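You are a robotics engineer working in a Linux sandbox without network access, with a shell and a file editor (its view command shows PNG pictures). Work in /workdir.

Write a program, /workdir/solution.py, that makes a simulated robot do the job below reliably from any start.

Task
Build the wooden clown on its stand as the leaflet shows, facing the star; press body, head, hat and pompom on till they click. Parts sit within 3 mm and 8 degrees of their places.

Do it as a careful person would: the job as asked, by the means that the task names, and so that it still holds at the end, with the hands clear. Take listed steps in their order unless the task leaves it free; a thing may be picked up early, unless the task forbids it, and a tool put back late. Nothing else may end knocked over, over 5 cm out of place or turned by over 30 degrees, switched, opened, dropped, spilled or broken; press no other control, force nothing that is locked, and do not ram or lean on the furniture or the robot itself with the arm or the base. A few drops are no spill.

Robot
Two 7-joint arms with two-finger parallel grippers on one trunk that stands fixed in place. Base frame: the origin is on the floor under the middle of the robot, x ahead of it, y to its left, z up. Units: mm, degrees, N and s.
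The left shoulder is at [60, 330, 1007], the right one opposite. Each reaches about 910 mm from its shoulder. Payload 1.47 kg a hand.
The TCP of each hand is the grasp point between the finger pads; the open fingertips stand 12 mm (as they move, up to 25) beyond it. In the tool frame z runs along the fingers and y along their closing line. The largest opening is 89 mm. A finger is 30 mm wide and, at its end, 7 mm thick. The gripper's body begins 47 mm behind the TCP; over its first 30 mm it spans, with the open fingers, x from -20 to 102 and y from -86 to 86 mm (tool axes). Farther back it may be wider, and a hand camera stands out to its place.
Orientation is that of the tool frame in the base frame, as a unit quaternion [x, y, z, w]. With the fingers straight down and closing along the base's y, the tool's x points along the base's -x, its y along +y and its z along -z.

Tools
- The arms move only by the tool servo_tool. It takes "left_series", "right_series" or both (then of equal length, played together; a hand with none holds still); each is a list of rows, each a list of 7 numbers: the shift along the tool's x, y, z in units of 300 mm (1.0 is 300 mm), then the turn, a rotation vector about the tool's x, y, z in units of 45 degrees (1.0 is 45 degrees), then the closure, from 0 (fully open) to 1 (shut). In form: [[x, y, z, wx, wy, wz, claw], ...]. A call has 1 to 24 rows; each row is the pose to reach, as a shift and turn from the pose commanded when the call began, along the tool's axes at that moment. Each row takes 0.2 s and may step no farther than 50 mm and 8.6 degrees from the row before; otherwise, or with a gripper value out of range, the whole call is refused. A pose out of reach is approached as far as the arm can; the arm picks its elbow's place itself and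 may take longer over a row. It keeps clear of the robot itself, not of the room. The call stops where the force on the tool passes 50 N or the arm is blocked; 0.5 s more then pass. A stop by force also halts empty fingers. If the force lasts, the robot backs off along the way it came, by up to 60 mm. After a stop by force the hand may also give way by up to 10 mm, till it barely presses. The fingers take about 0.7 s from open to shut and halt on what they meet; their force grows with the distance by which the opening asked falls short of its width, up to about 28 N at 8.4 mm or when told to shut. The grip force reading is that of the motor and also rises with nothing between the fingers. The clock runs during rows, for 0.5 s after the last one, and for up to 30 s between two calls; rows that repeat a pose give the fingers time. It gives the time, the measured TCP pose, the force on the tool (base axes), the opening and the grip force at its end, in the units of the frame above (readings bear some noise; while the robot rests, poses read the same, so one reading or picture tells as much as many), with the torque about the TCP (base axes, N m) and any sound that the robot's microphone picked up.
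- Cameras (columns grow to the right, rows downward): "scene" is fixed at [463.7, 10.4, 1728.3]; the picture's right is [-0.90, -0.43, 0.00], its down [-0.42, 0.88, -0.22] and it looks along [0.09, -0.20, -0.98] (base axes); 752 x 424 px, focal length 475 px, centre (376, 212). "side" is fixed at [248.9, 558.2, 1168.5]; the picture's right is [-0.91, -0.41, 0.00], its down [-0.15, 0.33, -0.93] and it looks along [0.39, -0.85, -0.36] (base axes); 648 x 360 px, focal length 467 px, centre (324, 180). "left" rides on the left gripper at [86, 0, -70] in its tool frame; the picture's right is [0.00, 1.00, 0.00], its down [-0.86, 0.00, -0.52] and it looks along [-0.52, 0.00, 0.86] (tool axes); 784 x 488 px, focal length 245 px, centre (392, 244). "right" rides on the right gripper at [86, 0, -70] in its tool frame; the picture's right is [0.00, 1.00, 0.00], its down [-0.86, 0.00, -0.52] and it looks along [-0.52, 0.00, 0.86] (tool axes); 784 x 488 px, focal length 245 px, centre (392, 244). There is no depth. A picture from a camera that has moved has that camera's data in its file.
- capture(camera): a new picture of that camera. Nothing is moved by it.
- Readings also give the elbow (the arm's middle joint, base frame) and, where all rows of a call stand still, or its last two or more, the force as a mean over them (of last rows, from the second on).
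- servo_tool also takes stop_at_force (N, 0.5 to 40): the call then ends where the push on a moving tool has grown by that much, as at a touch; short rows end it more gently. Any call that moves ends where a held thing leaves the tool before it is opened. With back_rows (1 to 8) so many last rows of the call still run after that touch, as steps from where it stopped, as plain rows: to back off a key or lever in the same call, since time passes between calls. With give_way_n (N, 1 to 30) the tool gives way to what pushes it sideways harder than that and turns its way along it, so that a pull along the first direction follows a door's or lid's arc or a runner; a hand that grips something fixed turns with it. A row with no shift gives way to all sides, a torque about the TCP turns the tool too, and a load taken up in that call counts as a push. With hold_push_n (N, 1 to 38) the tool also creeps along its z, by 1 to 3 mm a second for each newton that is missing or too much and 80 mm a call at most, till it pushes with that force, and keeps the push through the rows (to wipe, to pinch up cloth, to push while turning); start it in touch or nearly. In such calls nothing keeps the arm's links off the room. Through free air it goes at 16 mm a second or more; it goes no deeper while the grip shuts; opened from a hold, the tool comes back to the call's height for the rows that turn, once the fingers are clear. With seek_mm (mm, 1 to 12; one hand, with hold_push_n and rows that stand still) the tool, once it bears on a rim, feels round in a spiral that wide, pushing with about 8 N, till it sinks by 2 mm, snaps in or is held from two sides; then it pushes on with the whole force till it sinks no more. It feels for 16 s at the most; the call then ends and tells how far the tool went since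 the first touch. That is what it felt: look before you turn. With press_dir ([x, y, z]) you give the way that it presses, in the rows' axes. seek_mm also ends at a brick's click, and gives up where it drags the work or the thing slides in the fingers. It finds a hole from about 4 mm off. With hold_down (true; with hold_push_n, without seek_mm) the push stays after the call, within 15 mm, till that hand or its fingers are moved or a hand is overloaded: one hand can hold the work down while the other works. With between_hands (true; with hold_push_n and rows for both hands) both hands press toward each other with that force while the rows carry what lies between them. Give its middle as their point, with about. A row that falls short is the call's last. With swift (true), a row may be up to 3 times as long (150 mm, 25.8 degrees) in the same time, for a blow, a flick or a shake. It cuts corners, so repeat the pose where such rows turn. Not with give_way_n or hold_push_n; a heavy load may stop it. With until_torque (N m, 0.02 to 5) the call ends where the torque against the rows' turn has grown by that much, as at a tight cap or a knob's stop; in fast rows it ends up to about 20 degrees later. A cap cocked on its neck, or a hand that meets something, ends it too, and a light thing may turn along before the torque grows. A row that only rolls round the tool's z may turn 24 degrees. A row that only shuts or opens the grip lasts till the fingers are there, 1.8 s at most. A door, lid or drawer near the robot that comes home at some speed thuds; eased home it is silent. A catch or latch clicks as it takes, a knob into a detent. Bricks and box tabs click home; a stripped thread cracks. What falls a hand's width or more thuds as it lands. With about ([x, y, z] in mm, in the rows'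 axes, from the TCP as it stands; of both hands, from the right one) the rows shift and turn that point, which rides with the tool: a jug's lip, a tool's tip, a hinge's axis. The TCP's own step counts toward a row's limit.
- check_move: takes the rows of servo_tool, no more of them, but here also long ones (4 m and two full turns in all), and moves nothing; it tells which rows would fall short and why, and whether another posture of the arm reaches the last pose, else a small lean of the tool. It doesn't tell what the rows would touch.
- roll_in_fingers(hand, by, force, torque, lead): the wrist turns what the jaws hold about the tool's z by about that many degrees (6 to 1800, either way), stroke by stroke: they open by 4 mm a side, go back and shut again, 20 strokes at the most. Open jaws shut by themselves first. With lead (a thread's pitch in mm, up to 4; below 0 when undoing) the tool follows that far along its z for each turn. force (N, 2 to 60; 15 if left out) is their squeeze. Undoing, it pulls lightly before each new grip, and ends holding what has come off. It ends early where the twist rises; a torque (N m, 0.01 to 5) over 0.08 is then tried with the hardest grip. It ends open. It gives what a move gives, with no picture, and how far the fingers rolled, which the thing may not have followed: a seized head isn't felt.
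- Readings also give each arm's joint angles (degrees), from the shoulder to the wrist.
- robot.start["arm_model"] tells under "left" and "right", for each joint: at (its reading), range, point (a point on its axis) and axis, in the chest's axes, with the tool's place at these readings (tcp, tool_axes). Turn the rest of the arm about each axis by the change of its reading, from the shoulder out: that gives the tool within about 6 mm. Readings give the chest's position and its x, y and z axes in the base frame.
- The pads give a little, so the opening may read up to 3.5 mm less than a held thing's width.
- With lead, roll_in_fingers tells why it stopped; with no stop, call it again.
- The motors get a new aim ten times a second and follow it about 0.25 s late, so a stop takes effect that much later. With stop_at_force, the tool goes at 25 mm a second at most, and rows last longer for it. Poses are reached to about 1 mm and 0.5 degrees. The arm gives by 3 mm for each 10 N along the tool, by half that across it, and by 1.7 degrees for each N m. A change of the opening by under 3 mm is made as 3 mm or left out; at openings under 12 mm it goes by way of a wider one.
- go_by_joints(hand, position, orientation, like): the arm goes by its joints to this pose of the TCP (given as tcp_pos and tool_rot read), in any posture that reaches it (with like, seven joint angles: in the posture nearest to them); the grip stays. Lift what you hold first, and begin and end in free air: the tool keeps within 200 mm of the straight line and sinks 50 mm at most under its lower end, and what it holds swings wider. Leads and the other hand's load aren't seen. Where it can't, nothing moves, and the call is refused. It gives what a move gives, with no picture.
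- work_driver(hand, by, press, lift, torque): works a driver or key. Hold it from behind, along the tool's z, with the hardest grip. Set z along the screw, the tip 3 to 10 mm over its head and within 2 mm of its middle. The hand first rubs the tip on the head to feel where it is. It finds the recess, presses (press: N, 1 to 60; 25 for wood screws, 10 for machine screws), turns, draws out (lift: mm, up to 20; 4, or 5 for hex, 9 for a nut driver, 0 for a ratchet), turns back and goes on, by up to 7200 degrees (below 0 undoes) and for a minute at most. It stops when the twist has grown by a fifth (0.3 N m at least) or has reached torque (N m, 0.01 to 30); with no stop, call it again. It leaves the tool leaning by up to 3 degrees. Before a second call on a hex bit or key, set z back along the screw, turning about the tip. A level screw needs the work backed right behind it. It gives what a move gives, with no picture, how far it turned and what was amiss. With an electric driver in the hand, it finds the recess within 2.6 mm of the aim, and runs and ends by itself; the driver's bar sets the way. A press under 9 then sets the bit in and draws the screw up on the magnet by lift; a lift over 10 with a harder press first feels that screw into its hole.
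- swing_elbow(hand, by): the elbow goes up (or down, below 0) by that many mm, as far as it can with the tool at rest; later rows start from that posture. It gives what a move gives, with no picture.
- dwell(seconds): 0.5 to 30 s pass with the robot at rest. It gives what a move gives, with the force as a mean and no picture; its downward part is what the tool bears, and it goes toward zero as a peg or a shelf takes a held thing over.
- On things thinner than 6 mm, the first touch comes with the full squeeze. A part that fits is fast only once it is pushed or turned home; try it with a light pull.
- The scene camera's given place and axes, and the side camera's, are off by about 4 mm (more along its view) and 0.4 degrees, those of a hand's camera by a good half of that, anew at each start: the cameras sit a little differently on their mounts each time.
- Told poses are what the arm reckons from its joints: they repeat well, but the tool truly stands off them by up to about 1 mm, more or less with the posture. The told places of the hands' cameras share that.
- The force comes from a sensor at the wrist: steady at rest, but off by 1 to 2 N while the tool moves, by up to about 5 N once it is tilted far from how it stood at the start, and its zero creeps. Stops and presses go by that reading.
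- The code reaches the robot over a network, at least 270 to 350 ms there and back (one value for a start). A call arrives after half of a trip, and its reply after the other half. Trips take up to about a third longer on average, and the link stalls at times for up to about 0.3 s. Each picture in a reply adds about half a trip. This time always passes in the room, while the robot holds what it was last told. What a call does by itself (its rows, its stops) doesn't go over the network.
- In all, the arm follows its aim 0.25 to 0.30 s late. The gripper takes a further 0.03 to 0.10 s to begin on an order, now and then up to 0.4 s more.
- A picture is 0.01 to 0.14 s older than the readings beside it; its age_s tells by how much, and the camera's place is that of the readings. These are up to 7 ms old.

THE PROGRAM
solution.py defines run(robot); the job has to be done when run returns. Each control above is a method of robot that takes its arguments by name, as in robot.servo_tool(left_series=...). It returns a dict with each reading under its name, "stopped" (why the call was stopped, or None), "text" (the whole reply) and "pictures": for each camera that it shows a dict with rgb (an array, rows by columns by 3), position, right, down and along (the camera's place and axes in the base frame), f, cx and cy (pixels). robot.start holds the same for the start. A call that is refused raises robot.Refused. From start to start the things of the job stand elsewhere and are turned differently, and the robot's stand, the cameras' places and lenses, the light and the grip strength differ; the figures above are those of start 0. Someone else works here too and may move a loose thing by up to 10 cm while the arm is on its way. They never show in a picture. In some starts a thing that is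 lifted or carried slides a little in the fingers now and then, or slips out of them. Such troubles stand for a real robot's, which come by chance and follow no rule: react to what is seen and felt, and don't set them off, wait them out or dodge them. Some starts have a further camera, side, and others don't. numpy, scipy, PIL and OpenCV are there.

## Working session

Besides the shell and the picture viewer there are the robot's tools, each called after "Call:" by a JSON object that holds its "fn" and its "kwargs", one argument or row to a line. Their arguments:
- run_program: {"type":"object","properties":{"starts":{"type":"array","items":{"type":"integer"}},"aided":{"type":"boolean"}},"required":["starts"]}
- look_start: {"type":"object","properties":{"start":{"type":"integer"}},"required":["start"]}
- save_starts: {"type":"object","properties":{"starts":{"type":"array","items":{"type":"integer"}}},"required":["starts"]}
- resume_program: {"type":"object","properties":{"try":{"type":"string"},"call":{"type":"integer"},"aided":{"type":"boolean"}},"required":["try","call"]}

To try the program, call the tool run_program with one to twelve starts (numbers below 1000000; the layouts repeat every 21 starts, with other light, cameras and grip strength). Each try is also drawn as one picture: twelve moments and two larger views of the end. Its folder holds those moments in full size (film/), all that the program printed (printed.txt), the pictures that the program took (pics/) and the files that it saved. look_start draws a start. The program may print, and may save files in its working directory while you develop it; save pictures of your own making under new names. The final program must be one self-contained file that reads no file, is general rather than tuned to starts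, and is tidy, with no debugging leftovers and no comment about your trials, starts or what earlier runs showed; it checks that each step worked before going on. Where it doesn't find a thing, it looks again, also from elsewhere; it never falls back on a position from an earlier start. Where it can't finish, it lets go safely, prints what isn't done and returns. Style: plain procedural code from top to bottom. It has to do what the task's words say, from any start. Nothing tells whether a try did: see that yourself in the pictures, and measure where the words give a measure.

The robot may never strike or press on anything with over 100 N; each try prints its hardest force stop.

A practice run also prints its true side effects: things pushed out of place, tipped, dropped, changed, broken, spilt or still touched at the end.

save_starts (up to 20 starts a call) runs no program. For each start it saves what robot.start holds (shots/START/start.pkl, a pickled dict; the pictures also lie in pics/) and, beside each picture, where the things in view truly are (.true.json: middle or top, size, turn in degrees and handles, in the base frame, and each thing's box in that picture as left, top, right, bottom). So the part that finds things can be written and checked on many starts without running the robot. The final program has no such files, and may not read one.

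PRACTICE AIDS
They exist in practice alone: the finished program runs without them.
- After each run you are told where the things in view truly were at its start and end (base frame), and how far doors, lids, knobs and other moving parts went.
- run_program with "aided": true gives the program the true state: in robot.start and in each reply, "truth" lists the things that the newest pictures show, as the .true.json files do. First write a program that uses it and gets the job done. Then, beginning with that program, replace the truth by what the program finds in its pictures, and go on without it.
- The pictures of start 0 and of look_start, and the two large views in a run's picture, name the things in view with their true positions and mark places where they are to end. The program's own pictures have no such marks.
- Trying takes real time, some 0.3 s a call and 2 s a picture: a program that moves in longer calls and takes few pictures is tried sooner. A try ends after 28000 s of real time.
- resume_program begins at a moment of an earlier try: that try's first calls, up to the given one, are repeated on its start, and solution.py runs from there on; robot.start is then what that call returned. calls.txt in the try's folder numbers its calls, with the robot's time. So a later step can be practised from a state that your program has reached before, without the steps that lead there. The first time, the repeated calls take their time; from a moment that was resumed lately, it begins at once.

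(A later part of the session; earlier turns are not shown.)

```bash
cd /workdir; cat src/a_head.py src/a_log.py src/b_shapes.py src/b_shapes2.py src/b_shapes3.py
```

```text
"""Builds the wooden clown on its stand.

The hand cameras survey the table and calibrate themselves, and a model of every part is fitted
to the pictures.  Each part is then picked up, passed to the other hand or set down again where
the first grip does not suit its place, lined up over its peg while the free hand watches,
lowered by feel, pressed home if it clicks, and checked.

Units are mm, degrees and N.  A pose is a 4 x 4 matrix in the base frame.
"""
import cv2
import numpy as np
from scipy import ndimage
from scipy.sparse.csgraph import dijkstra
from scipy.spatial import ConvexHull, KDTree
from scipy.spatial.transform import Rotation

HANDS = ('right', 'left')
OTHER = {'right': 'left', 'left': 'right'}
FULL_OPENING = 88.9
UP = np.array([0.0, 0.0, 1.0])
RNG = np.random.default_rng(0)

STEPS = dict(      # the leaflet: each part's seats on the stand (x, y, z, turn), how far its peg goes in, and whose it is
    shoe=dict(seats=((-15, 0, 14.5, 0), (15, 0, 14.5, 0)), entry=59.5, carrier='stand'),
    frill=dict(seats=((-15, 0, 26.8, 0), (15, 0, 26.8, 0)), entry=47.2, carrier='stand'),
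    bead=dict(seats=((-15, 0, 35, 0), (15, 0, 35, 0)), entry=39, carrier='stand'),
    body=dict(seats=((0, 0, 59.6, 0),), entry=14.4, carrier='stand'),
    arm=dict(seats=((-19, 0, 98.2, 180), (19, 0, 98.2, 0)), entry=10.4, carrier='body'),
    ruff=dict(seats=((0, 0, 113, 0),), entry=22.5, carrier='body'),
    head=dict(seats=((0, 0, 122.4, 0),), entry=13.2, carrier='body'),
    hair=dict(seats=((0, 0, 162.4, 0),), entry=20, carrier='head'),
    hat=dict(seats=((0, 0, 170.6, 0),), entry=11.8, carrier='head'),
    pompom=dict(seats=((0, 0, 196.6, 0),), entry=7, carrier='hat'),
    balloon=dict(seats=((42, 28, 2, 0),), entry=12, carrier='stand'))
CLICKING = dict(body=(52.8, 8), head=(39.9, 5.8), hat=(25.9, 5), pompom=(16, 0))   # top face and width of the peg on it
LOOSE = ('shoe', 'frill', 'bead', 'ruff', 'hair', 'balloon')
ROUND = ('frill', 'bead', 'ruff', 'hair', 'hat', 'pompom', 'balloon')
TWO_SIDED = ('frill', 'bead', 'ruff', 'hair')

LINK = {}      # the robot, and how many clicks it has heard
ARMS = {}      # for each hand: its kinematic chain, its readings, its camera and what it holds
ROOM = {}      # table, wall, leaflet and clutter, as surveyed
THINGS = []    # the stand, the rack and the parts, as last seen


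# ---------------------------------------------------------------- poses

def frame(position=(0, 0, 0), rotation=np.eye(3)):
    """A pose, or an array of poses, from positions and rotation matrices."""
    position, rotation = np.asarray(position, float), np.asarray(rotation, float)
    pose = np.zeros(np.broadcast_shapes(position.shape[:-1], rotation.shape[:-2]) + (4, 4))
    pose[..., :3, :3], pose[..., :3, 3], pose[..., 3, 3] = rotation, position, 1
    return pose


def turn(axes, *angles):
    """Rotation matrices for successive turns about the moving axes, as in turn('ZY', 90, 45)."""
    angles = np.stack(np.broadcast_arrays(*angles), -1)
    matrices = Rotation.from_euler(axes, angles.reshape(-1, len(axes)), degrees=True).as_matrix()
    return matrices.reshape(angles.shape[:-1] + (3, 3))


def from_vector(vector):
    return Rotation.from_rotvec(vector, degrees=True).as_matrix()


def to_vector(rotation):
    return Rotation.from_matrix(rotation).as_rotvec(degrees=True)


def invert(pose):
    back = np.swapaxes(pose[..., :3, :3], -1, -2)
    return frame(-(back @ pose[..., :3, 3:])[..., 0], back)


def apply(pose, points):
    """Points (n x 3) carried by a pose, or by each of several poses."""
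    return points @ np.swapaxes(pose[..., :3, :3], -1, -2) + pose[..., None, :3, 3]


def shifted(pose, shift):
    return frame(pose[..., :3, 3] + shift, pose[..., :3, :3])


def backed(tools, distance):
    return shifted(tools, -distance * tools[..., :3, 2])


def length(vectors):
    return np.sqrt((np.asarray(vectors) ** 2).sum(-1))


def unit(vectors):
    return vectors / (length(vectors)[..., None] + 1e-12)


def angle_between(a, b):
    return np.degrees(np.arccos(np.clip((unit(a) * unit(b)).sum(-1), -1, 1)))


def swing_between(a, b):
    """The least turn that takes one direction to another."""
    return from_vector(unit(np.cross(a, b)) * angle_between(a, b)[..., None])


def heading(vector):
    return np.degrees(np.arctan2(vector[..., 1], vector[..., 0]))


def aim(azimuth, tilt, roll=0.0):
    """Tool axes with the fingers tilted from straight down towards an azimuth; camera uppermost at no roll."""
    return turn('ZY', azimuth, -np.asarray(tilt)) @ np.diag([1.0, -1.0, -1.0]) @ turn('Z', roll)
import json, time, pickle  # DEV
from PIL import Image  # DEV
np.set_printoptions(precision=1, suppress=True, linewidth=220)  # DEV
DEV = dict(count=0, tag='', t0=time.time())  # DEV
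def log(*words): print('[%.0f|%.0f]' % (LINK.get('time', 0), time.process_time()), *words, flush=True, file=DEV.get('out') or DEV.setdefault('out', open('log.txt', 'w')))  # DEV
def remarks(reply): return ' | '.join(l for l in reply['text'].split('\n') if not l.startswith(('left_', 'right_', 'chest', 'time', 'truth')))[:400]  # DEV
def keep(picture, shot):  # DEV
    DEV['count'] += 1  # DEV
    picture['name'] = name = 'p%03d' % DEV['count']  # DEV
    DEV['truth'] = shot.get('truth')  # DEV
    Image.fromarray(picture['raw']).save(name + '.png', compress_level=1)  # DEV
    state = dict(hand=picture['hand'], told=picture['told'], pose=picture['pose'], f=picture['f'], centre=picture['centre'], truth=shot.get('truth'), tag=DEV['tag'], time=LINK['time'],  # DEV
                 arms={h: {k: ARMS[h].get(k) for k in ('pose', 'opening', 'joints', 'mount', 'table', 'grip')} for h in HANDS},  # DEV
                 things=[{k: v for k, v in t.items() if k in ('kind', 'pose', 'seat', 'lost', 'fallen', 'inspected', 'clicked', 'score', 'fault', 'misses')} for t in THINGS], room={k: v for k, v in ROOM.items() if k != 'clutter'}, loads={h: next((i for i, t in enumerate(THINGS) if t is ARMS[h]['load']), None) for h in HANDS})  # DEV
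    pickle.dump(state, open(name + '.pkl', 'wb'))  # DEV
    log('picture', name, picture['hand'], DEV['tag'])  # DEV
KIND = {'doll stand': 'stand', 'clown shoe': 'shoe', 'ankle frill': 'frill', 'striped leg bead': 'bead', 'clown body': 'body', 'clown arm': 'arm', 'neck ruff': 'ruff', 'clown head': 'head', 'yarn hair ring': 'hair', 'clown hat': 'hat', 'pompom': 'pompom', 'wooden balloon': 'balloon'}  # DEV
def true_of(thing):  # DEV
    here = apply(thing['pose'], MODELS[thing['kind']]['box'][None])[0]  # DEV
    return min([t for t in DEV.get('truth') or [] if KIND.get(t['name']) == thing['kind']], key=lambda t: length(here - t['centre']), default=None), here  # DEV
def truth_error(thing):  # DEV
    t, here = true_of(thing)  # DEV
    if t is None: return ''  # DEV
    return '<err %s tilt %.0f/%.0f yaw %.0f>' % (here - t['centre'], angle_between(thing['pose'][:3, 2], UP), t['tilt'], 0 if thing['kind'] in ROUND else (heading(thing['pose'][:3, 0]) - t['yaw'] + 180) % 360 - 180)  # DEV
def true_seat(thing):  # DEV
    t, s = true_of(thing)[0], true_of(the('stand'))[0]  # DEV
    if t is None or s is None: return ''  # DEV
    return '%s size %s tilt %s yaw %.0f' % ((np.array(t['centre']) - np.r_[s['centre'][:2], 740]) @ turn('Z', s['yaw']), t['size'], t['tilt'], (t['yaw'] - s['yaw'] + 180) % 360 - 180)  # DEV
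# ---------------------------------------------------------------- shapes

TABLE, WHITE, DARK, RED, BLUE, YELLOW, WOOD, GREEN = range(8)
HOLE = ()
MODELS = {}
RACK_HOLES = (82, 10, -75)       # along the rack; the balloon comes in the first
CORES = dict(frill=[(12.9, 0), (12.9, 8)], ruff=[(26.5, 0), (26.5, 8)], hair=[(22, 0), (22, 8)],
             pompom=[(4.8, 0), (8.5, 5.3), (8.4, 8), (6.7, 13), (2.5, 15.8)])     # what is firm in the pleated and the fuzzy parts
SPINS = dict(arm=(WOOD, frame(8 * UP, turn('Y', 90))),      # nearly round parts: the colour of the marks that show
             head=(RED, frame()))                           # how they are turned, and a frame with z along their axis


def solid(colours, corners, weight=1.0, rough=0.25):
    """A convex piece of a model.  Its outline, true to about rough mm, counts in a fit with some weight."""
    corners = np.asarray(corners, float)
    hull = ConvexHull(corners)
    middle = (corners.min(0) + corners.max(0)) / 2
    return dict(colours=colours, corners=corners, weight=weight, rough=rough, faces=corners[hull.simplices],
                normals=hull.equations[:, :3], planes=np.unique(hull.equations.round(5), axis=0),
                middle=middle, radius=length(corners - middle).max())


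def lathe(colours, rings, at=(0, 0, 0), axis='z', weight=1.0, rough=0.25, depth=1.0, boxy=2.0):
    """A turned piece from (radius, height) rings; depth and boxy flatten and square its section."""
    count = 32 if colours and WOOD not in colours else 16
    angles = np.arange(count) * 2 * np.pi / count
    section = np.stack([np.cos(angles), np.sin(angles)], 1)
    section = np.sign(section) * np.abs(section) ** (2 / boxy) * [1, depth]
    corners = np.concatenate([np.c_[section * r, np.full(count, z)] for r, z in rings])
    order = {'z': [0, 1, 2], 'x': [2, 0, 1], 'y': [1, 2, 0]}[axis]
    return solid(colours, corners[:, order] + at, weight, rough)


def ball(colours, radius, at, stretch=1.0, **looks):
    angles = np.radians(np.linspace(-80, 80, 7))
    return lathe(colours, [(radius * np.cos(a), stretch * radius * np.sin(a)) for a in angles], at, **looks)


def peg(radius, low, high, at=(0, 0, 0)):
    """A wooden pin with a chamfered end at high."""
    chamfer = np.sign(high - low)
    return lathe((WOOD,), [(radius, low), (radius, high - chamfer), (radius - 1, high)], at, weight=2.0)


def hole(radius, at, weight=2.0):
    return lathe(HOLE, [(radius, -0.15), (radius, 0.15)], at, weight=weight)


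def cheek(azimuth):
    disc = lathe((RED,), [(3, -22.4), (2.6, -23.3)], (0, 0, 15.2), 'y')['corners']
    return solid((RED,), disc @ turn('Z', azimuth), 0.0, 0.7)


def block(colours, low, high, weight=1.0):
    """A piece between two rectangles, each given as (x0, x1, y0, y1, z)."""
    return solid(colours, [(x, y, s[4]) for s in (low, high) for x in s[:2] for y in s[2:4]], weight)


def bands(rings, cuts):
    """Blue and yellow stripes that meet at some of the rings."""
    return [lathe(((BLUE,), (YELLOW,))[i % 2], rings[low:high + 1], weight=0.7)
            for i, (low, high) in enumerate(zip(cuts, cuts[1:]))]
def part_pieces():
    """Every part has its origin where it is seated, z up and its front towards -y."""
    return dict(
        stand=[block((DARK,), (-55.7, 55.7, -41.7, 41.7, 0), (-55.7, 55.7, -41.7, 41.7, 13.8), 0.5),
               peg(3, 13.8, 73.1, (-15, 0, 0)), peg(3, 13.8, 73.1, (15, 0, 0)),
               lathe((YELLOW,), [(5.5, 13.8), (5.5, 14.1)], (0, -32.7, 0), rough=1.2),
               hole(2.7, (41.9, 28.1, 13.8), 0.5)],
        rack=[block((WOOD,), (-95, 95, -21.8, 21.8, 0), (-95, 95, -21.8, 21.8, 16))]
        + [hole(3.1, (x, 0, 16)) for x in RACK_HOLES[1:]],
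        shoe=[lathe((RED,), [(9.8, 0), (10.3, 3), (10.4, 9), (9.2, 12.3)]),
              lathe((RED,), [(9.2, 0), (11.1, 2.4), (11.7, 5.1), (11.1, 7.8), (9.1, 10.3), (6.2, 12.1), (2.5, 13.1)],
                    (0, -18.8, 0)),
              lathe((RED,), [(3, -2.9), (6.4, -1.8), (9.2, 0)], (0, -18.8, 0), rough=0.5),
              block((RED,), (-9.3, 9.3, -19, 0, 0.9), (-9.3, 9.3, -19, 0, 8.1)),
              hole(3.5, (0, 0, 12.3)), hole(3.5, (0, 0, 0))],
        frill=[lathe((WHITE, BLUE), [(4, 0), (13.2, 1.3), (13.2, 6.7), (4, 8)], rough=1.0),
               hole(3.2, (0, 0, 8), 4.0), hole(3.2, (0, 0, 0), 4.0)],
        bead=bands([(8.9, 0), (11.1, 3.2), (12.3, 6.8), (12.8, 10.1), (12.8, 13.7), (12.3, 17),
                    (11.1, 20.6), (8.9, 23.8)], range(8)) + [hole(3.6, (0, 0, z)) for z in (0, 23.8)],
        body=[lathe((BLUE,), [(23.4, 0), (27.7, 3), (29.1, 10), (29.3, 18), (28.5, 29), (25.8, 39), (24.6, 39.9)],
                    depth=0.64, boxy=2.6),
              lathe((BLUE,), [(8.4, 39.9), (8.4, 52.8)]), peg(4, 52.8, 74.9)]
        + [ball((YELLOW,), 3.6, (0, y, z), rough=0.7) for y, z in ((-19.5, 11), (-19, 22), (-17.5, 33))]
        + [hole(3.4, (x, 0, 0)) for x in (-15, 15)] + [hole(3.1, (x, 0, 39.9)) for x in (-19, 19)],
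        arm=[ball((YELLOW,), 7.8, (0, 0, 8)),
             lathe((YELLOW,), [(5.3, 5), (6.4, 12), (7.2, 20), (5.9, 30.1)], (0, 0, 8), 'x'),
             lathe((WHITE,), [(6.7, 30.1), (6.7, 32.8)], (0, 0, 8), 'x', rough=0.45),
             ball((WHITE,), 5.4, (39, 0, 8), 1.3, axis='x'), ball((WHITE,), 2.1, (37.1, 0, 14.5)),
             peg(3, 1, -9.1)],
        ruff=[lathe((WHITE, BLUE), [(4, 0), (26.5, 1.2), (26.5, 6.8), (4, 8)], rough=1.0),
              hole(4.3, (0, 0, 8), 4.0), hole(4.3, (0, 0, 0), 4.0)],
        head=[lathe((WHITE,), [(12.3, 0), (16.1, 3), (19.9, 7.5), (22.4, 13), (23.3, 18), (23.3, 22), (22.5, 26),
                               (20.5, 31), (16.9, 36), (11.8, 39.9)]),
              ball((RED,), 4.4, (0, -24.4, 16.8), weight=2.0), peg(2.9, 39.9, 58.7), hole(4.5, (0, 0, 0)),
              cheek(-49.6), cheek(49.6)],
        hair=[lathe((RED,), [(23.1, 0), (26.3, 2), (26.7, 5), (26.1, 7.5), (4, 7.9)], rough=1.2),
              hole(3.4, (0, 0, 8), 5.0), hole(3.4, (0, 0, 0), 5.0)],
        hat=bands([(14.5, 0), (14.6, 3), (14.5, 7.6), (12.2, 12.4), (10.2, 16.7), (7.8, 21.4), (5.6, 25.9)],
                  (0, 2, 3, 4, 5, 6)) + [peg(2.5, 25.9, 32.3), hole(3.1, (0, 0, 0))],
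        pompom=[lathe((WHITE, DARK), [(4.9, 0), (6.9, 2), (7.9, 4)], rough=0.3), hole(2.5, (0, 0, 0)),
                lathe((WHITE, DARK), [(7.9, 4), (9.2, 7.5), (8.5, 12), (6.2, 15), (2, 17.2)], rough=0.6)],
        balloon=[lathe((GREEN,), [(3, 81.5), (7.4, 86), (11.5, 93), (13.4, 100), (12.4, 107), (8.6, 112.5), (3, 115)]),
                 peg(2.4, 81.5, 0)])
def surface(pieces, spacing):
    """Points over the outside of some pieces, with their normals and the index of their piece."""
    rng = np.random.default_rng(0)
    found = []
    for index, piece in enumerate(pieces):
        faces = piece['faces']
        areas = length(np.cross(faces[:, 1] - faces[:, 0], faces[:, 2] - faces[:, 0])) / 2
        count = int(np.ceil(areas.sum() / spacing ** 2))
        face = np.searchsorted(np.cumsum(areas), (np.arange(count) + 0.5) / count * areas.sum())
        points = (rng.dirichlet([1, 1, 1], count)[:, :, None] * faces[face]).sum(1)
        normals = piece['normals'][face]
        outside = distance_to(pieces[:index] + pieces[index + 1:], points + 0.1 * normals) > 0
        found.append((points[outside], normals[outside], np.full(outside.sum(), index)))
    return [np.concatenate(column) for column in zip(*found)]


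def distance_to(pieces, points):
    """How far points (... x 3) are from the nearest piece, at least; below zero inside."""
    nearest = np.full(points.shape[:-1], np.inf, np.float32)
    flat = points.reshape(-1, 3).T.astype(np.float32)
    for piece in pieces:
        planes = piece['planes'].astype(np.float32)
        nearest = np.minimum(nearest, (planes[:, :3] @ flat + planes[:, 3:]).max(0).reshape(nearest.shape))
    return nearest


def thin_out(points, spacing):
    """The indices of one point in each cell of a grid."""
    cells = np.floor(points / spacing).astype(np.int64) @ [1, 1 << 20, 1 << 40]
    return np.unique(cells, return_index=True)[1]


def resting_turns(hull, centre):
    """Orientations in which a body with this hull and centre of mass comes to rest on a table."""
    rng = np.random.default_rng(0)
    downs = unit(rng.normal(size=(200, 3)))
    for spread in np.geomspace(0.1, 0.005, 30):
        tries = unit(downs[:, None] + spread * rng.normal(size=(1, 12, 3)) * (np.arange(12) > 0)[:, None])
        downs = tries[np.arange(len(downs)), (tries @ (hull - centre).T).max(2).argmin(1)]
    return swing_between(downs, -UP)


def build_models():
    for kind, pieces in part_pieces().items():
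        points, normals, owner = surface(pieces, 0.8)
        core = [piece for piece in pieces if piece['colours'] and piece['rough'] < 0.5]
        core += [lathe((WHITE,), CORES[kind])] if kind in CORES else []
        corners, skin = np.concatenate([piece['corners'] for piece in core]), surface(core, 0.8)[0]
        middle, hull = skin.mean(0), corners[ConvexHull(corners).vertices]
        probes, weights = [], []
        for index, piece in enumerate(pieces):
            own = np.random.default_rng(0).permutation(np.flatnonzero(owner == index))
            if len(own):
                chosen = own[thin_out(points[own] / (len(own) ** 0.33 * 0.8) + 0.5 * normals[own], 1)]
                probes += list(chosen)
                weights += [len(own) ** 0.6 / len(chosen)] * len(chosen)
        MODELS[kind] = dict(pieces=pieces, middle=middle, radius=length(corners - middle).max(), hull=hull,
                            core=core, points=skin[thin_out(skin, 2.2)], rests=resting_turns(hull, middle),
                            probes=points[probes], normals=normals[probes], weights=np.array(weights) / sum(weights),
                            colours=np.array([(*pieces[i]['colours'], DARK)[0] for i in owner[probes]]))
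        if kind in SPINS:
            marks = np.flatnonzero([SPINS[kind][0] in pieces[i]['colours'] for i in owner])
            marks = np.random.default_rng(0).permutation(marks)[:60]
            MODELS[kind].update(marks=points[marks], facings=normals[marks])
        MODELS[kind]['box'] = (corners.min(0) + corners.max(0)) / 2  # DEV


def fingertip(opening):
    """How far the fingertips stand beyond the TCP; they swing forward as they shut."""
    return np.sqrt(55 ** 2 - (np.asarray(opening) / 2 - 9) ** 2) - 30.04


def hand_pieces(opening):
    """The gripper in the tool frame: the pads first, then the rest of the fingers, body and camera."""
    opening = round(float(opening) * 2) / 2
    if ('hand', opening) not in MODELS:
        y, z = opening / 2, fingertip(opening)
        finger = [((-15.2, 15.2, y, y + 6.8, z), (-15.5, 15.5, y, y + 7.2, z - 38)),
                  ((-10, 10, y + 6, y + 13.5, z - 11), (-11, 11, y + 2, y + 17, z - 40)),
                  ((-13, 13, y + 1, y + 18, z - 38), (-13, 13, y + 6, y + 34, z - 62)),
                  ((-8, 8, y + 18, y + 42, z - 56), (-8, 8, 30, y + 36, -100)),
                  ((-13, 13, y + 4, y + 18, z - 48), (-13, 13, 12, 28, -76))]
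        pieces = [solid((DARK,), block(HOLE, *ends)['corners'] * [1, side, 1]) for ends in finger for side in (1, -1)]
        MODELS['hand', opening] = pieces + [
            block((WHITE,), (-19, 19, -42, 42, -47), (-38, 38, -52, 52, -110)),
            block((WHITE,), (-38, 38, -52, 52, -110), (-42, 42, -42, 42, -160)),
            block((DARK,), (-55, -25, -16, 16, -78), (-55, -25, -16, 16, -125)),
            block((DARK,), (72, 104, -16, 16, -62), (76, 116, -16, 16, -100)),
            block((DARK,), (76, 100, -7, 7, -88), (30, 52, -7, 7, -140))]
    return MODELS['hand', opening]
```

```bash
cd /workdir; cat src/h_job.py src/e_survey.py
```

```text
# ---------------------------------------------------------------- the job

ACTIONS = {'pick': pick, 'pass': pass_over, 'set down': set_down, 'mount': mount, 'shove': shove}


def free_seats(kind):
    taken = [thing['seat'][0, 3] for thing in placed_things() if thing['kind'] == kind]
    return [seat for seat in seats_of(kind) if seat[0, 3] not in taken]


def unfinished(kind):
    """The parts of a kind that are still to be worked on, the most pressing first."""
    parts = [thing for thing in THINGS if thing['kind'] == kind
             and ('seat' not in thing or thing['fault'] and thing.get('corrections', 0) + thing.get('searches', 0) < 5)]
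    return sorted(parts, key=lambda part: (not holder_of(part), 'seat' not in part, part.get('setbacks', 0) // 3,
                                           not part.get('fallen'), not part.get('lost')))


def needs_a_look(part):
    doubtful = part['kind'] in MARKED or part.get('fallen') or part['score'] < SURE[part['kind']]
    return doubtful and not part.get('looked') and not holder_of(part)


def carry_out(part, moves):
    for move in moves:
        DEV['tag'] = part['kind'] + ' ' + move['action']; log('==', DEV['tag'], move['hand'], 'tilt %.0f' % angle_between((move.get('place', np.eye(4)) @ move.get('grip', move.get('tool')))[:3, 2], -UP), 'width', move.get('width'))  # DEV
        ACTIONS[move['action']](part, move)
    for arm in ARMS.values():
        arm['barred'] = []


def set_aside(part):
    """Takes a part of a later step out of the way, if it lies where the growing clown would hem it in."""
    empty_hands()
    stand = the('stand')
    if stand.get('lost') or part.get('lost') or length((centre_of(part) - centre_of(stand))[:2]) > 150:
        return
    moves = plan_aside(part)
    if moves and needs_a_look(part):
        inspect(part)
        return set_aside(part)
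    carry_out(part, moves)


def move_balloon(part):
    """Plants the balloon in another hole of its rack, if that lets a hand get at a part; tells whether it does."""
    balloon, step = the('balloon'), STEPS['balloon']
    former, costs = balloon['pose'], {}
    if (balloon is part or balloon.get('lost') or 'seat' in balloon or balloon.get('moves', 0) > 2 or former[2, 2] < 0.9
            or length(centre_of(balloon) - centre_of(part)) > 220 or the('rack').get('lost')):
        return False
    for along in RACK_HOLES:
        balloon['pose'] = the('rack')['pose'] @ frame((along, 0, 2))
        if length(balloon['pose'][:3, 3] - former[:3, 3]) > 30:
            costs[along] = pick_cost(part) + pick_cost(balloon)
    balloon['pose'] = former
    if not np.isfinite(min(costs.values())):
        return False
    log('move balloon', costs)  # DEV
    STEPS['balloon'] = dict(seats=((min(costs, key=costs.get), 0, 2, 0),), entry=14, carrier='rack')
    try:
        work(['balloon'])
    finally:
        STEPS['balloon'] = step
        balloon.pop('seat', None)
        balloon.update(moves=balloon.get('moves', 0) + 1, corrections=0, misses=0, tries=0)
        part['misses'] = 0
    return True


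def check_clown():
    """Looks the clown over for parts that have been turned or knocked off since they were placed."""
    DEV['tag'] = 'check'  # DEV
    middle = 97 if 'seat' in the('body') else 40
    for kinds, height, slopes in ((('pompom',), 180, (65, 65)), (('shoe', 'arm', 'head', 'balloon'), middle, (70, 70, 45))):
        parts = [part for part in placed_things() if part['kind'] in kinds]
        pictures = views_of(the('stand')['pose'][:3, 3] + height * UP, slopes, parts) if parts else []
        for part in parts if pictures else []:
            part['corrections'] = 1
            judge_seat(part, pictures)


def advance(part):
    """Does the next thing that a part needs."""
    for thing in THINGS:
        if thing.get('lost') and (thing['pose'] is not None or thing is part or thing['kind'] == 'stand'):
            return find_again(thing)
    if ROOM.pop('jostled', False):
        return check_clown()
    if 'seat' in part:
        return put_right(part)
    empty_hands(but=part)
    if needs_a_look(part):
        return inspect(part)
    hand = holder_of(part)
    failures = part.get('setbacks', 0) - ARMS[hand]['since'] if hand else 0
    seats = [place_of(part['kind'], seat) for seat in free_seats(part['kind'])]
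    moves = plan_moves(part, seats, failures > 2) if (failures < 6 if hand else part.get('misses', 0) < 4) else []
    if not moves and hand:
        return put_away(hand)
    if not moves and not part.get('looked'):
        return inspect(part)
    if not moves:
        moves = plan_shove(part, obstacles_besides(part))
        if not (moves and moves[0]['frees'] and part.get('shoves', 0) < 2) and move_balloon(part):
            return
    if not moves:
        raise Setback('no hand gets at the %s' % part['kind'])
    carry_out(part, moves)


def attempt(action, part):
    """Does something to a part; a setback is told and counted."""
    try:
        action(part)
    except Setback as setback:
        log('SETBACK', setback)  # DEV
        DEV['setbacks'] = DEV.get('setbacks', 0) + 1  # DEV
        print(setback)
        part['setbacks'] = part.get('setbacks', 0) + 1
    except Exception:  # DEV
        import traceback; log('EXCEPTION', traceback.format_exc()); print(traceback.format_exc()[-300:])  # DEV
        DEV['setbacks'] = DEV.get('setbacks', 0) + 5  # DEV


def work(kinds):
    """Works on the earliest part of some steps that needs it; tells whether they all come to sit as they should."""
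    while True:
        due = [part for kind in kinds for part in unfinished(kind)]
        if not due:
            return True
        if DEV.get('setbacks', 0) > 26 or LINK['time'] > 4200: return False  # DEV
        due[0]['tries'] = due[0].get('tries', 0) + 1
        if due[0]['tries'] > 40 or any(thing.get('lost') and thing.get('searches', 0) > 2 for thing in THINGS):
            return False
        attempt(advance, due[0])


def build():
    """Follows the leaflet step by step, and then checks the clown till nothing more has to be mended."""
    kinds = list(STEPS)
    for done in range(1, len(kinds) + 1):
        for part in [thing for thing in THINGS if thing['kind'] in kinds[done:-1]]:
            attempt(set_aside, part)
        if not work(kinds[:done]):
            return
    for _ in range(3):
        attempt(lambda stand: check_clown(), the('stand'))
        corrections = sum(part.get('corrections', 0) for part in THINGS)
        if not work(kinds) or corrections == sum(part.get('corrections', 0) for part in THINGS):
            return


def clear_hands():
    for hand in HANDS:
        try:
            put_away(hand)
            park(hand)
        except Setback as setback:
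            print(setback)


def run(robot):
    LINK['robot'] = robot
    build_models()
    build_colour_table()
    load_arms(robot.start)
    try:
        survey(robot.start)
        build()
    except Setback as setback:
        print(setback)
    clear_hands()
    left = [thing for thing in THINGS if thing['kind'] in STEPS and ('seat' not in thing or thing['fault'])]
    for part in left:
        print('not done: the %s %s' % (part['kind'], part['fault'] if 'seat' in part else 'is not mounted'))
    print('the clown is built' if THINGS and not left else 'the clown is not finished')
# ---------------------------------------------------------------- survey

SURVEY_VIEWS = {       # TCP, azimuth, tilt and roll: varied enough to calibrate the cameras
    'right': [((560, -340, 905), 0, 25, 0), ((620, -300, 905), 0, 8, -75), ((710, -330, 905), -5, 40, 0),
              ((620, -190, 905), 5, 68, 0), ((700, -120, 905), 18, 35, 0), ((580, -170, 905), 0, 8, 75)],
    'left': [((560, 190, 905), -5, 25, 0), ((620, 150, 905), -10, 8, -75), ((710, 160, 905), -10, 40, 0),
             ((610, 40, 905), -15, 68, 0), ((700, -10, 905), -25, 35, 0), ((570, 20, 905), -20, 8, 75)]}
PARKING = {'right': frame((400, -330, 1090), aim(5, 20)), 'left': frame((420, 380, 1080), aim(0, 20))}


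def park(hand):
    """Takes an empty hand out of the way, after the other one if that hems it in; a load stays over the table."""
    arm, other = ARMS[hand], ARMS[OTHER[hand]]
    if arm['load'] is None and np.abs(arm['joints'] - arm['parked']).max() > 15:
        try:
            travel(hand, arm['parked'])
        except NoWay:
            aside = inverse(OTHER[hand], frame((560, other['pivots'][0][1], 950), other['pose'][:3, :3]), other['joints'])
            travel(OTHER[hand], other['parked'] if other['load'] is None else aside[0][0])
            travel(hand, arm['parked'])


def measure_room(pictures):
    """Finds the table's front edge, the wall at its right and the foot of the leaflets."""
    xs, ys = np.arange(400, 920, 2.0), np.arange(-800, 300, 2.0)
    spots = np.stack(np.broadcast_arrays(xs[:, None], ys, ROOM['top']), -1)
    votes, views = 0, 1e-9
    for picture in pictures:
        index, seen = index_at(picture, spots)
        weight = seen / project(picture, spots)[1] ** 2
        votes, views = votes + weight * MODELS['colours'][index, TABLE], views + weight
    table = cv2.morphologyEx((votes / views > 0.5).astype(np.uint8), cv2.MORPH_OPEN, np.ones((7, 7)))
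    count, labels, sizes, _ = cv2.connectedComponentsWithStats(table)
    table = labels == 1 + sizes[1:, cv2.CC_STAT_AREA].argmax() if count > 1 else table
    wide = np.flatnonzero(table.sum(0) > 50)
    if len(wide) < 120:
        return
    ends = ndimage.grey_closing(xs[::-1][table[::-1].argmax(0)][wide], 41)
    ends = np.maximum(ndimage.grey_erosion(ends, 15), np.median(ends) - 45)
    ROOM.update(wall=ys[wide[0]] - 2, front=np.median(xs[table[:, wide].argmax(0)]) - 8, leaflet=(ys[wide], ends))


def measure_clutter(pictures):
    """Fills with points the space over the table that no picture shows to be empty or taken by a known thing."""
    cells = np.moveaxis(np.mgrid[ROOM['front'] + 15:850:4, ROOM['wall'] + 15:400:4, 4:120:4], 0, -1) + ROOM['top'] * UP
    empty, views = 0, 0
    for picture in pictures:
        known = ~uncovered(picture, bodies_in(picture, THINGS)[2:])
        plain = (MODELS['colours'][picture['index'], TABLE] > 0.5) | (cv2.dilate(np.uint8(known), np.ones((4, 4))) > 0)
        free, seen = index_at(dict(picture, index=plain), cells)
        eye = picture['pose'][:3, 3]
        behind = eye + (cells - eye) * ((eye[2] - ROOM['top']) / np.maximum(eye[2] - cells[..., 2:], 1))
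        seen &= free | ((behind[..., 0] > ROOM['front'] + 12) & (room_gap(behind + 10 * UP) > 7))
        empty, views = empty + (free & seen), views + seen
    full = empty < 0.15 * views + 0.5 * (views < 6)
    full[..., 0] = ndimage.binary_opening(full[..., 0] & (views[..., 0] > 1), np.ones((2, 2)))
    for level in range(1, full.shape[2]):
        below = full[..., level - 1]
        full[..., level] &= below | ndimage.binary_dilation(below) & (views[..., level] > 2)
    ROOM['clutter'] = cells[full & ~ndimage.binary_erosion(full, border_value=1)]


def blind_costs(eyes, target, things):
    """For each place of an eye, a cost for how much of some things near a spot, and of their marks, is hidden."""
    costs = np.zeros(len(eyes))
    near = [thing for thing in known_things() if length(centre_of(thing) - target) < 150]
    hands = [(hand_pieces(ARMS[hand]['opening']), ARMS[hand]['pose']) for hand in HANDS if ARMS[hand]['load']]
    for thing in things:
        model = MODELS[thing['kind']]
        bodies = hands + [(MODELS[other['kind']]['core'], other['pose']) for other in near if other is not thing]
        points = apply(thing['pose'], model['points'])
        for point in points[np.argsort(length(points - target))[:240:40]]:
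            hidden = first_hits(point, unit(eyes - point), bodies)[0] < length(eyes - point)
            costs += hidden * (1 if thing is things[0] else 1 / len(things))
        if 'marks' in model and thing is things[0]:
            shown, bodies = 0, bodies + [(model['core'], thing['pose'])]
            for point, facing in zip(apply(thing['pose'], model['marks'][:10]), model['facings'] @ thing['pose'][:3, :3].T):
                ways = unit(eyes - point)
                shown += np.maximum(0, ways @ facing) * (first_hits(point, ways, bodies)[0] > length(eyes - point))
            costs += 4 * np.maximum(0, 1 - shown / 2)
    return costs


def best_looks(hand, looks, target, ideal, things, apart, coming):
    """The best ten of some looks at a spot for which the arm is free, and its postures.

    A look is the azimuth and slope of the line of sight, the camera's roll, its range, and where it shows the spot.
    """
    azimuths, slopes, rolls, ranges, right, down = looks.T
    sights = unit(np.c_[right, down, np.ones(len(looks))])
    axes = aim(azimuths, slopes, rolls)
    ways, eyes = axes[:, :, 2], target - axes[:, :, 2] * ranges[:, None]
    poses = frame(eyes, axes @ swing_between(sights, UP)) @ invert(CAMERA_MOUNT)
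    heights = room_gap(apply(poses, hand_points(FULL_OPENING)[::25])).min(1)
    joints, reached = inverse(hand, poses)
    costs = (angle_between(ways, ideal) / 25 + ranges / 40 + np.maximum(0, 55 - heights) / 30 + 2 * strain(joints)
             + np.abs(joints - ARMS[hand]['joints']).max(1) / 120 + blind_costs(eyes, target, things))
    for picture in apart:
        costs += np.maximum(0, 65 - angle_between(ways, target - picture['pose'][:3, 3])) / 12
    order, obstacles, free = np.argsort(costs), all_obstacles(), []
    order = order[(reached & (heights > 18) & (poses[:, 0, 3] > 340))[order]]
    while len(order) and len(free) < 10:
        batch, order = order[:30], order[30:]
        for posture in [None, *coming]:
            batch = batch[free_gaps(hand, joints[batch], obstacles, posture) > 18] if len(batch) else batch
        free += list(batch)
    DEV['vantages'] = [(costs[i], ranges[i], slopes[i], azimuths[i]) for i in free[:3]] + DEV['vantages'] if len(looks) < 1000 else [(costs[i], ranges[i], slopes[i], azimuths[i]) for i in free]  # DEV
    return looks[free[:10]], joints[free[:10]]


def vantages(hand, target, ideal, *wishes, count=1200):
    """Free postures from which a hand's camera looks at a spot about along an ideal direction, the best first."""
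    spread = RNG.choice([1, 3], count)
    ways = unit(ideal) + RNG.normal(0, 0.22, (count, 3)) * spread[:, None]
    low, high = (-360, 0, -360, 105, -0.35, -0.45), (360, 110, 360, 300, 0.35, 0.05)
    looks = np.c_[heading(ways), angle_between(ways, -UP), RNG.uniform(-180, 180, count),
                  RNG.uniform(105, 150 + 50 * spread), RNG.uniform(low[4:], high[4:], (count, 2))]
    looks, rough = best_looks(hand, looks, target, ideal, *wishes)
    if not len(looks):
        return []
    nearby = np.resize(looks, (400, 6)) + RNG.normal((0, 0, 0, -25, 0, 0), (8, 8, 15, 30, 0.12, 0.12), (400, 6))
    return [*best_looks(hand, np.r_[looks, np.clip(nearby, low, high)], target, ideal, *wishes)[1][:3], *rough]


def watch(hand, target, ideal, things, apart, coming=()):
    """Takes a picture that shows a spot and some things well, and not as other pictures do.

    The place stays free when the other arm takes some coming postures.
    """
    postures = vantages(hand, target, ideal, things, apart, coming)
    for i, posture in enumerate(postures):
        try:
            travel(hand, posture, 40 + 5 * i)
        except NoWay:
            continue
        log('watch', hand, 'no. %d cost %.1f range %.0f slope %.0f azimuth %.0f' % (i, *DEV['vantages'][i]))  # DEV
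        return snapshot(hand)
    raise NoWay('the %s hand finds no place to look from' % hand)


def sweep(jitter=0.0):
    """Pictures of the whole table from high up."""
    pictures = []
    for hand in HANDS:
        park(OTHER[hand])
        for position, azimuth, tilt, roll in SURVEY_VIEWS[hand]:
            for rise in (0, 50, 100):
                spot = np.maximum(position + RNG.uniform(-jitter, jitter, 3), (0, ROOM['wall'] + 175, 0))
                pose = frame(spot + rise * UP, aim(azimuth, tilt, roll))
                joints, reached = inverse(hand, pose)
                if reached[0] and free_gaps(hand, joints, all_obstacles())[0] > 10:
                    travel(hand, joints[0])
                    pictures.append(snapshot(hand))
                    break
        park(hand)
    return pictures


def take_stock(pictures):
    """Looks for everything; what is not found for certain counts as lost."""
    for thorough in (False, True):
        for kind in SEARCH_ORDER:
            if sum(thing['kind'] == kind for thing in THINGS) < SEARCH_ORDER.count(kind):
                thing = look_for(pictures, kind, THINGS, seeds=16 if thorough else 4)
                if thing and thing['score'] > SURE[kind] - 0.2 * thorough:
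                    THINGS.append(thing)


def survey(start):
    """Looks the table over with both hands: calibrates their cameras, measures the room and finds the things."""
    ROOM.update(top=740.0, front=490.0, wall=-480.0, leaflet=([0], [845.0]),
                clutter=np.mgrid[490:850:25, -600:400:25, 860:861].reshape(3, -1).T)
    scene = picture_from(start['pictures']['scene'])
    develop(scene, table_colour([scene]))
    measure_room([scene])
    for hand in HANDS:
        ARMS[hand]['parked'] = inverse(hand, PARKING[hand])[0][0]
    park(HANDS[1])
    pictures = sweep()
    study(pictures)


def study(pictures):
    for hand in HANDS:
        ARMS[hand]['table'] = table_colour([picture for picture in pictures if picture['hand'] == hand])
    for picture in pictures:
        develop(picture, ARMS[picture['hand']]['table'])
    fit(pictures, [], [], reaches=(16, 10, 6, 3, 2), calibrate=True)
    measure_room(pictures)
    take_stock(pictures)
    marks = [thing for thing in THINGS if thing['kind'] in ('stand', 'bead', 'hat', 'shoe', 'body')]
    fit(pictures, marks, [leeway_at_rest(thing) for thing in marks], [thing for thing in THINGS if all(
        thing is not mark for mark in marks)], (3, 2, 2), calibrate=True)
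    measure_clutter(pictures)
    for kind in SEARCH_ORDER:
        if sum(thing['kind'] == kind for thing in THINGS) < SEARCH_ORDER.count(kind):
            THINGS.append(dict(kind=kind, pose=None, lost=True, score=0))
    log('room', ROOM['front'], ROOM['wall'], ROOM['leaflet'][1].min(), 'clutter', len(ROOM['clutter']), 'found', len(known_things()), ' '.join('%s %.2f' % (t['kind'], t['score']) for t in THINGS))  # DEV
```

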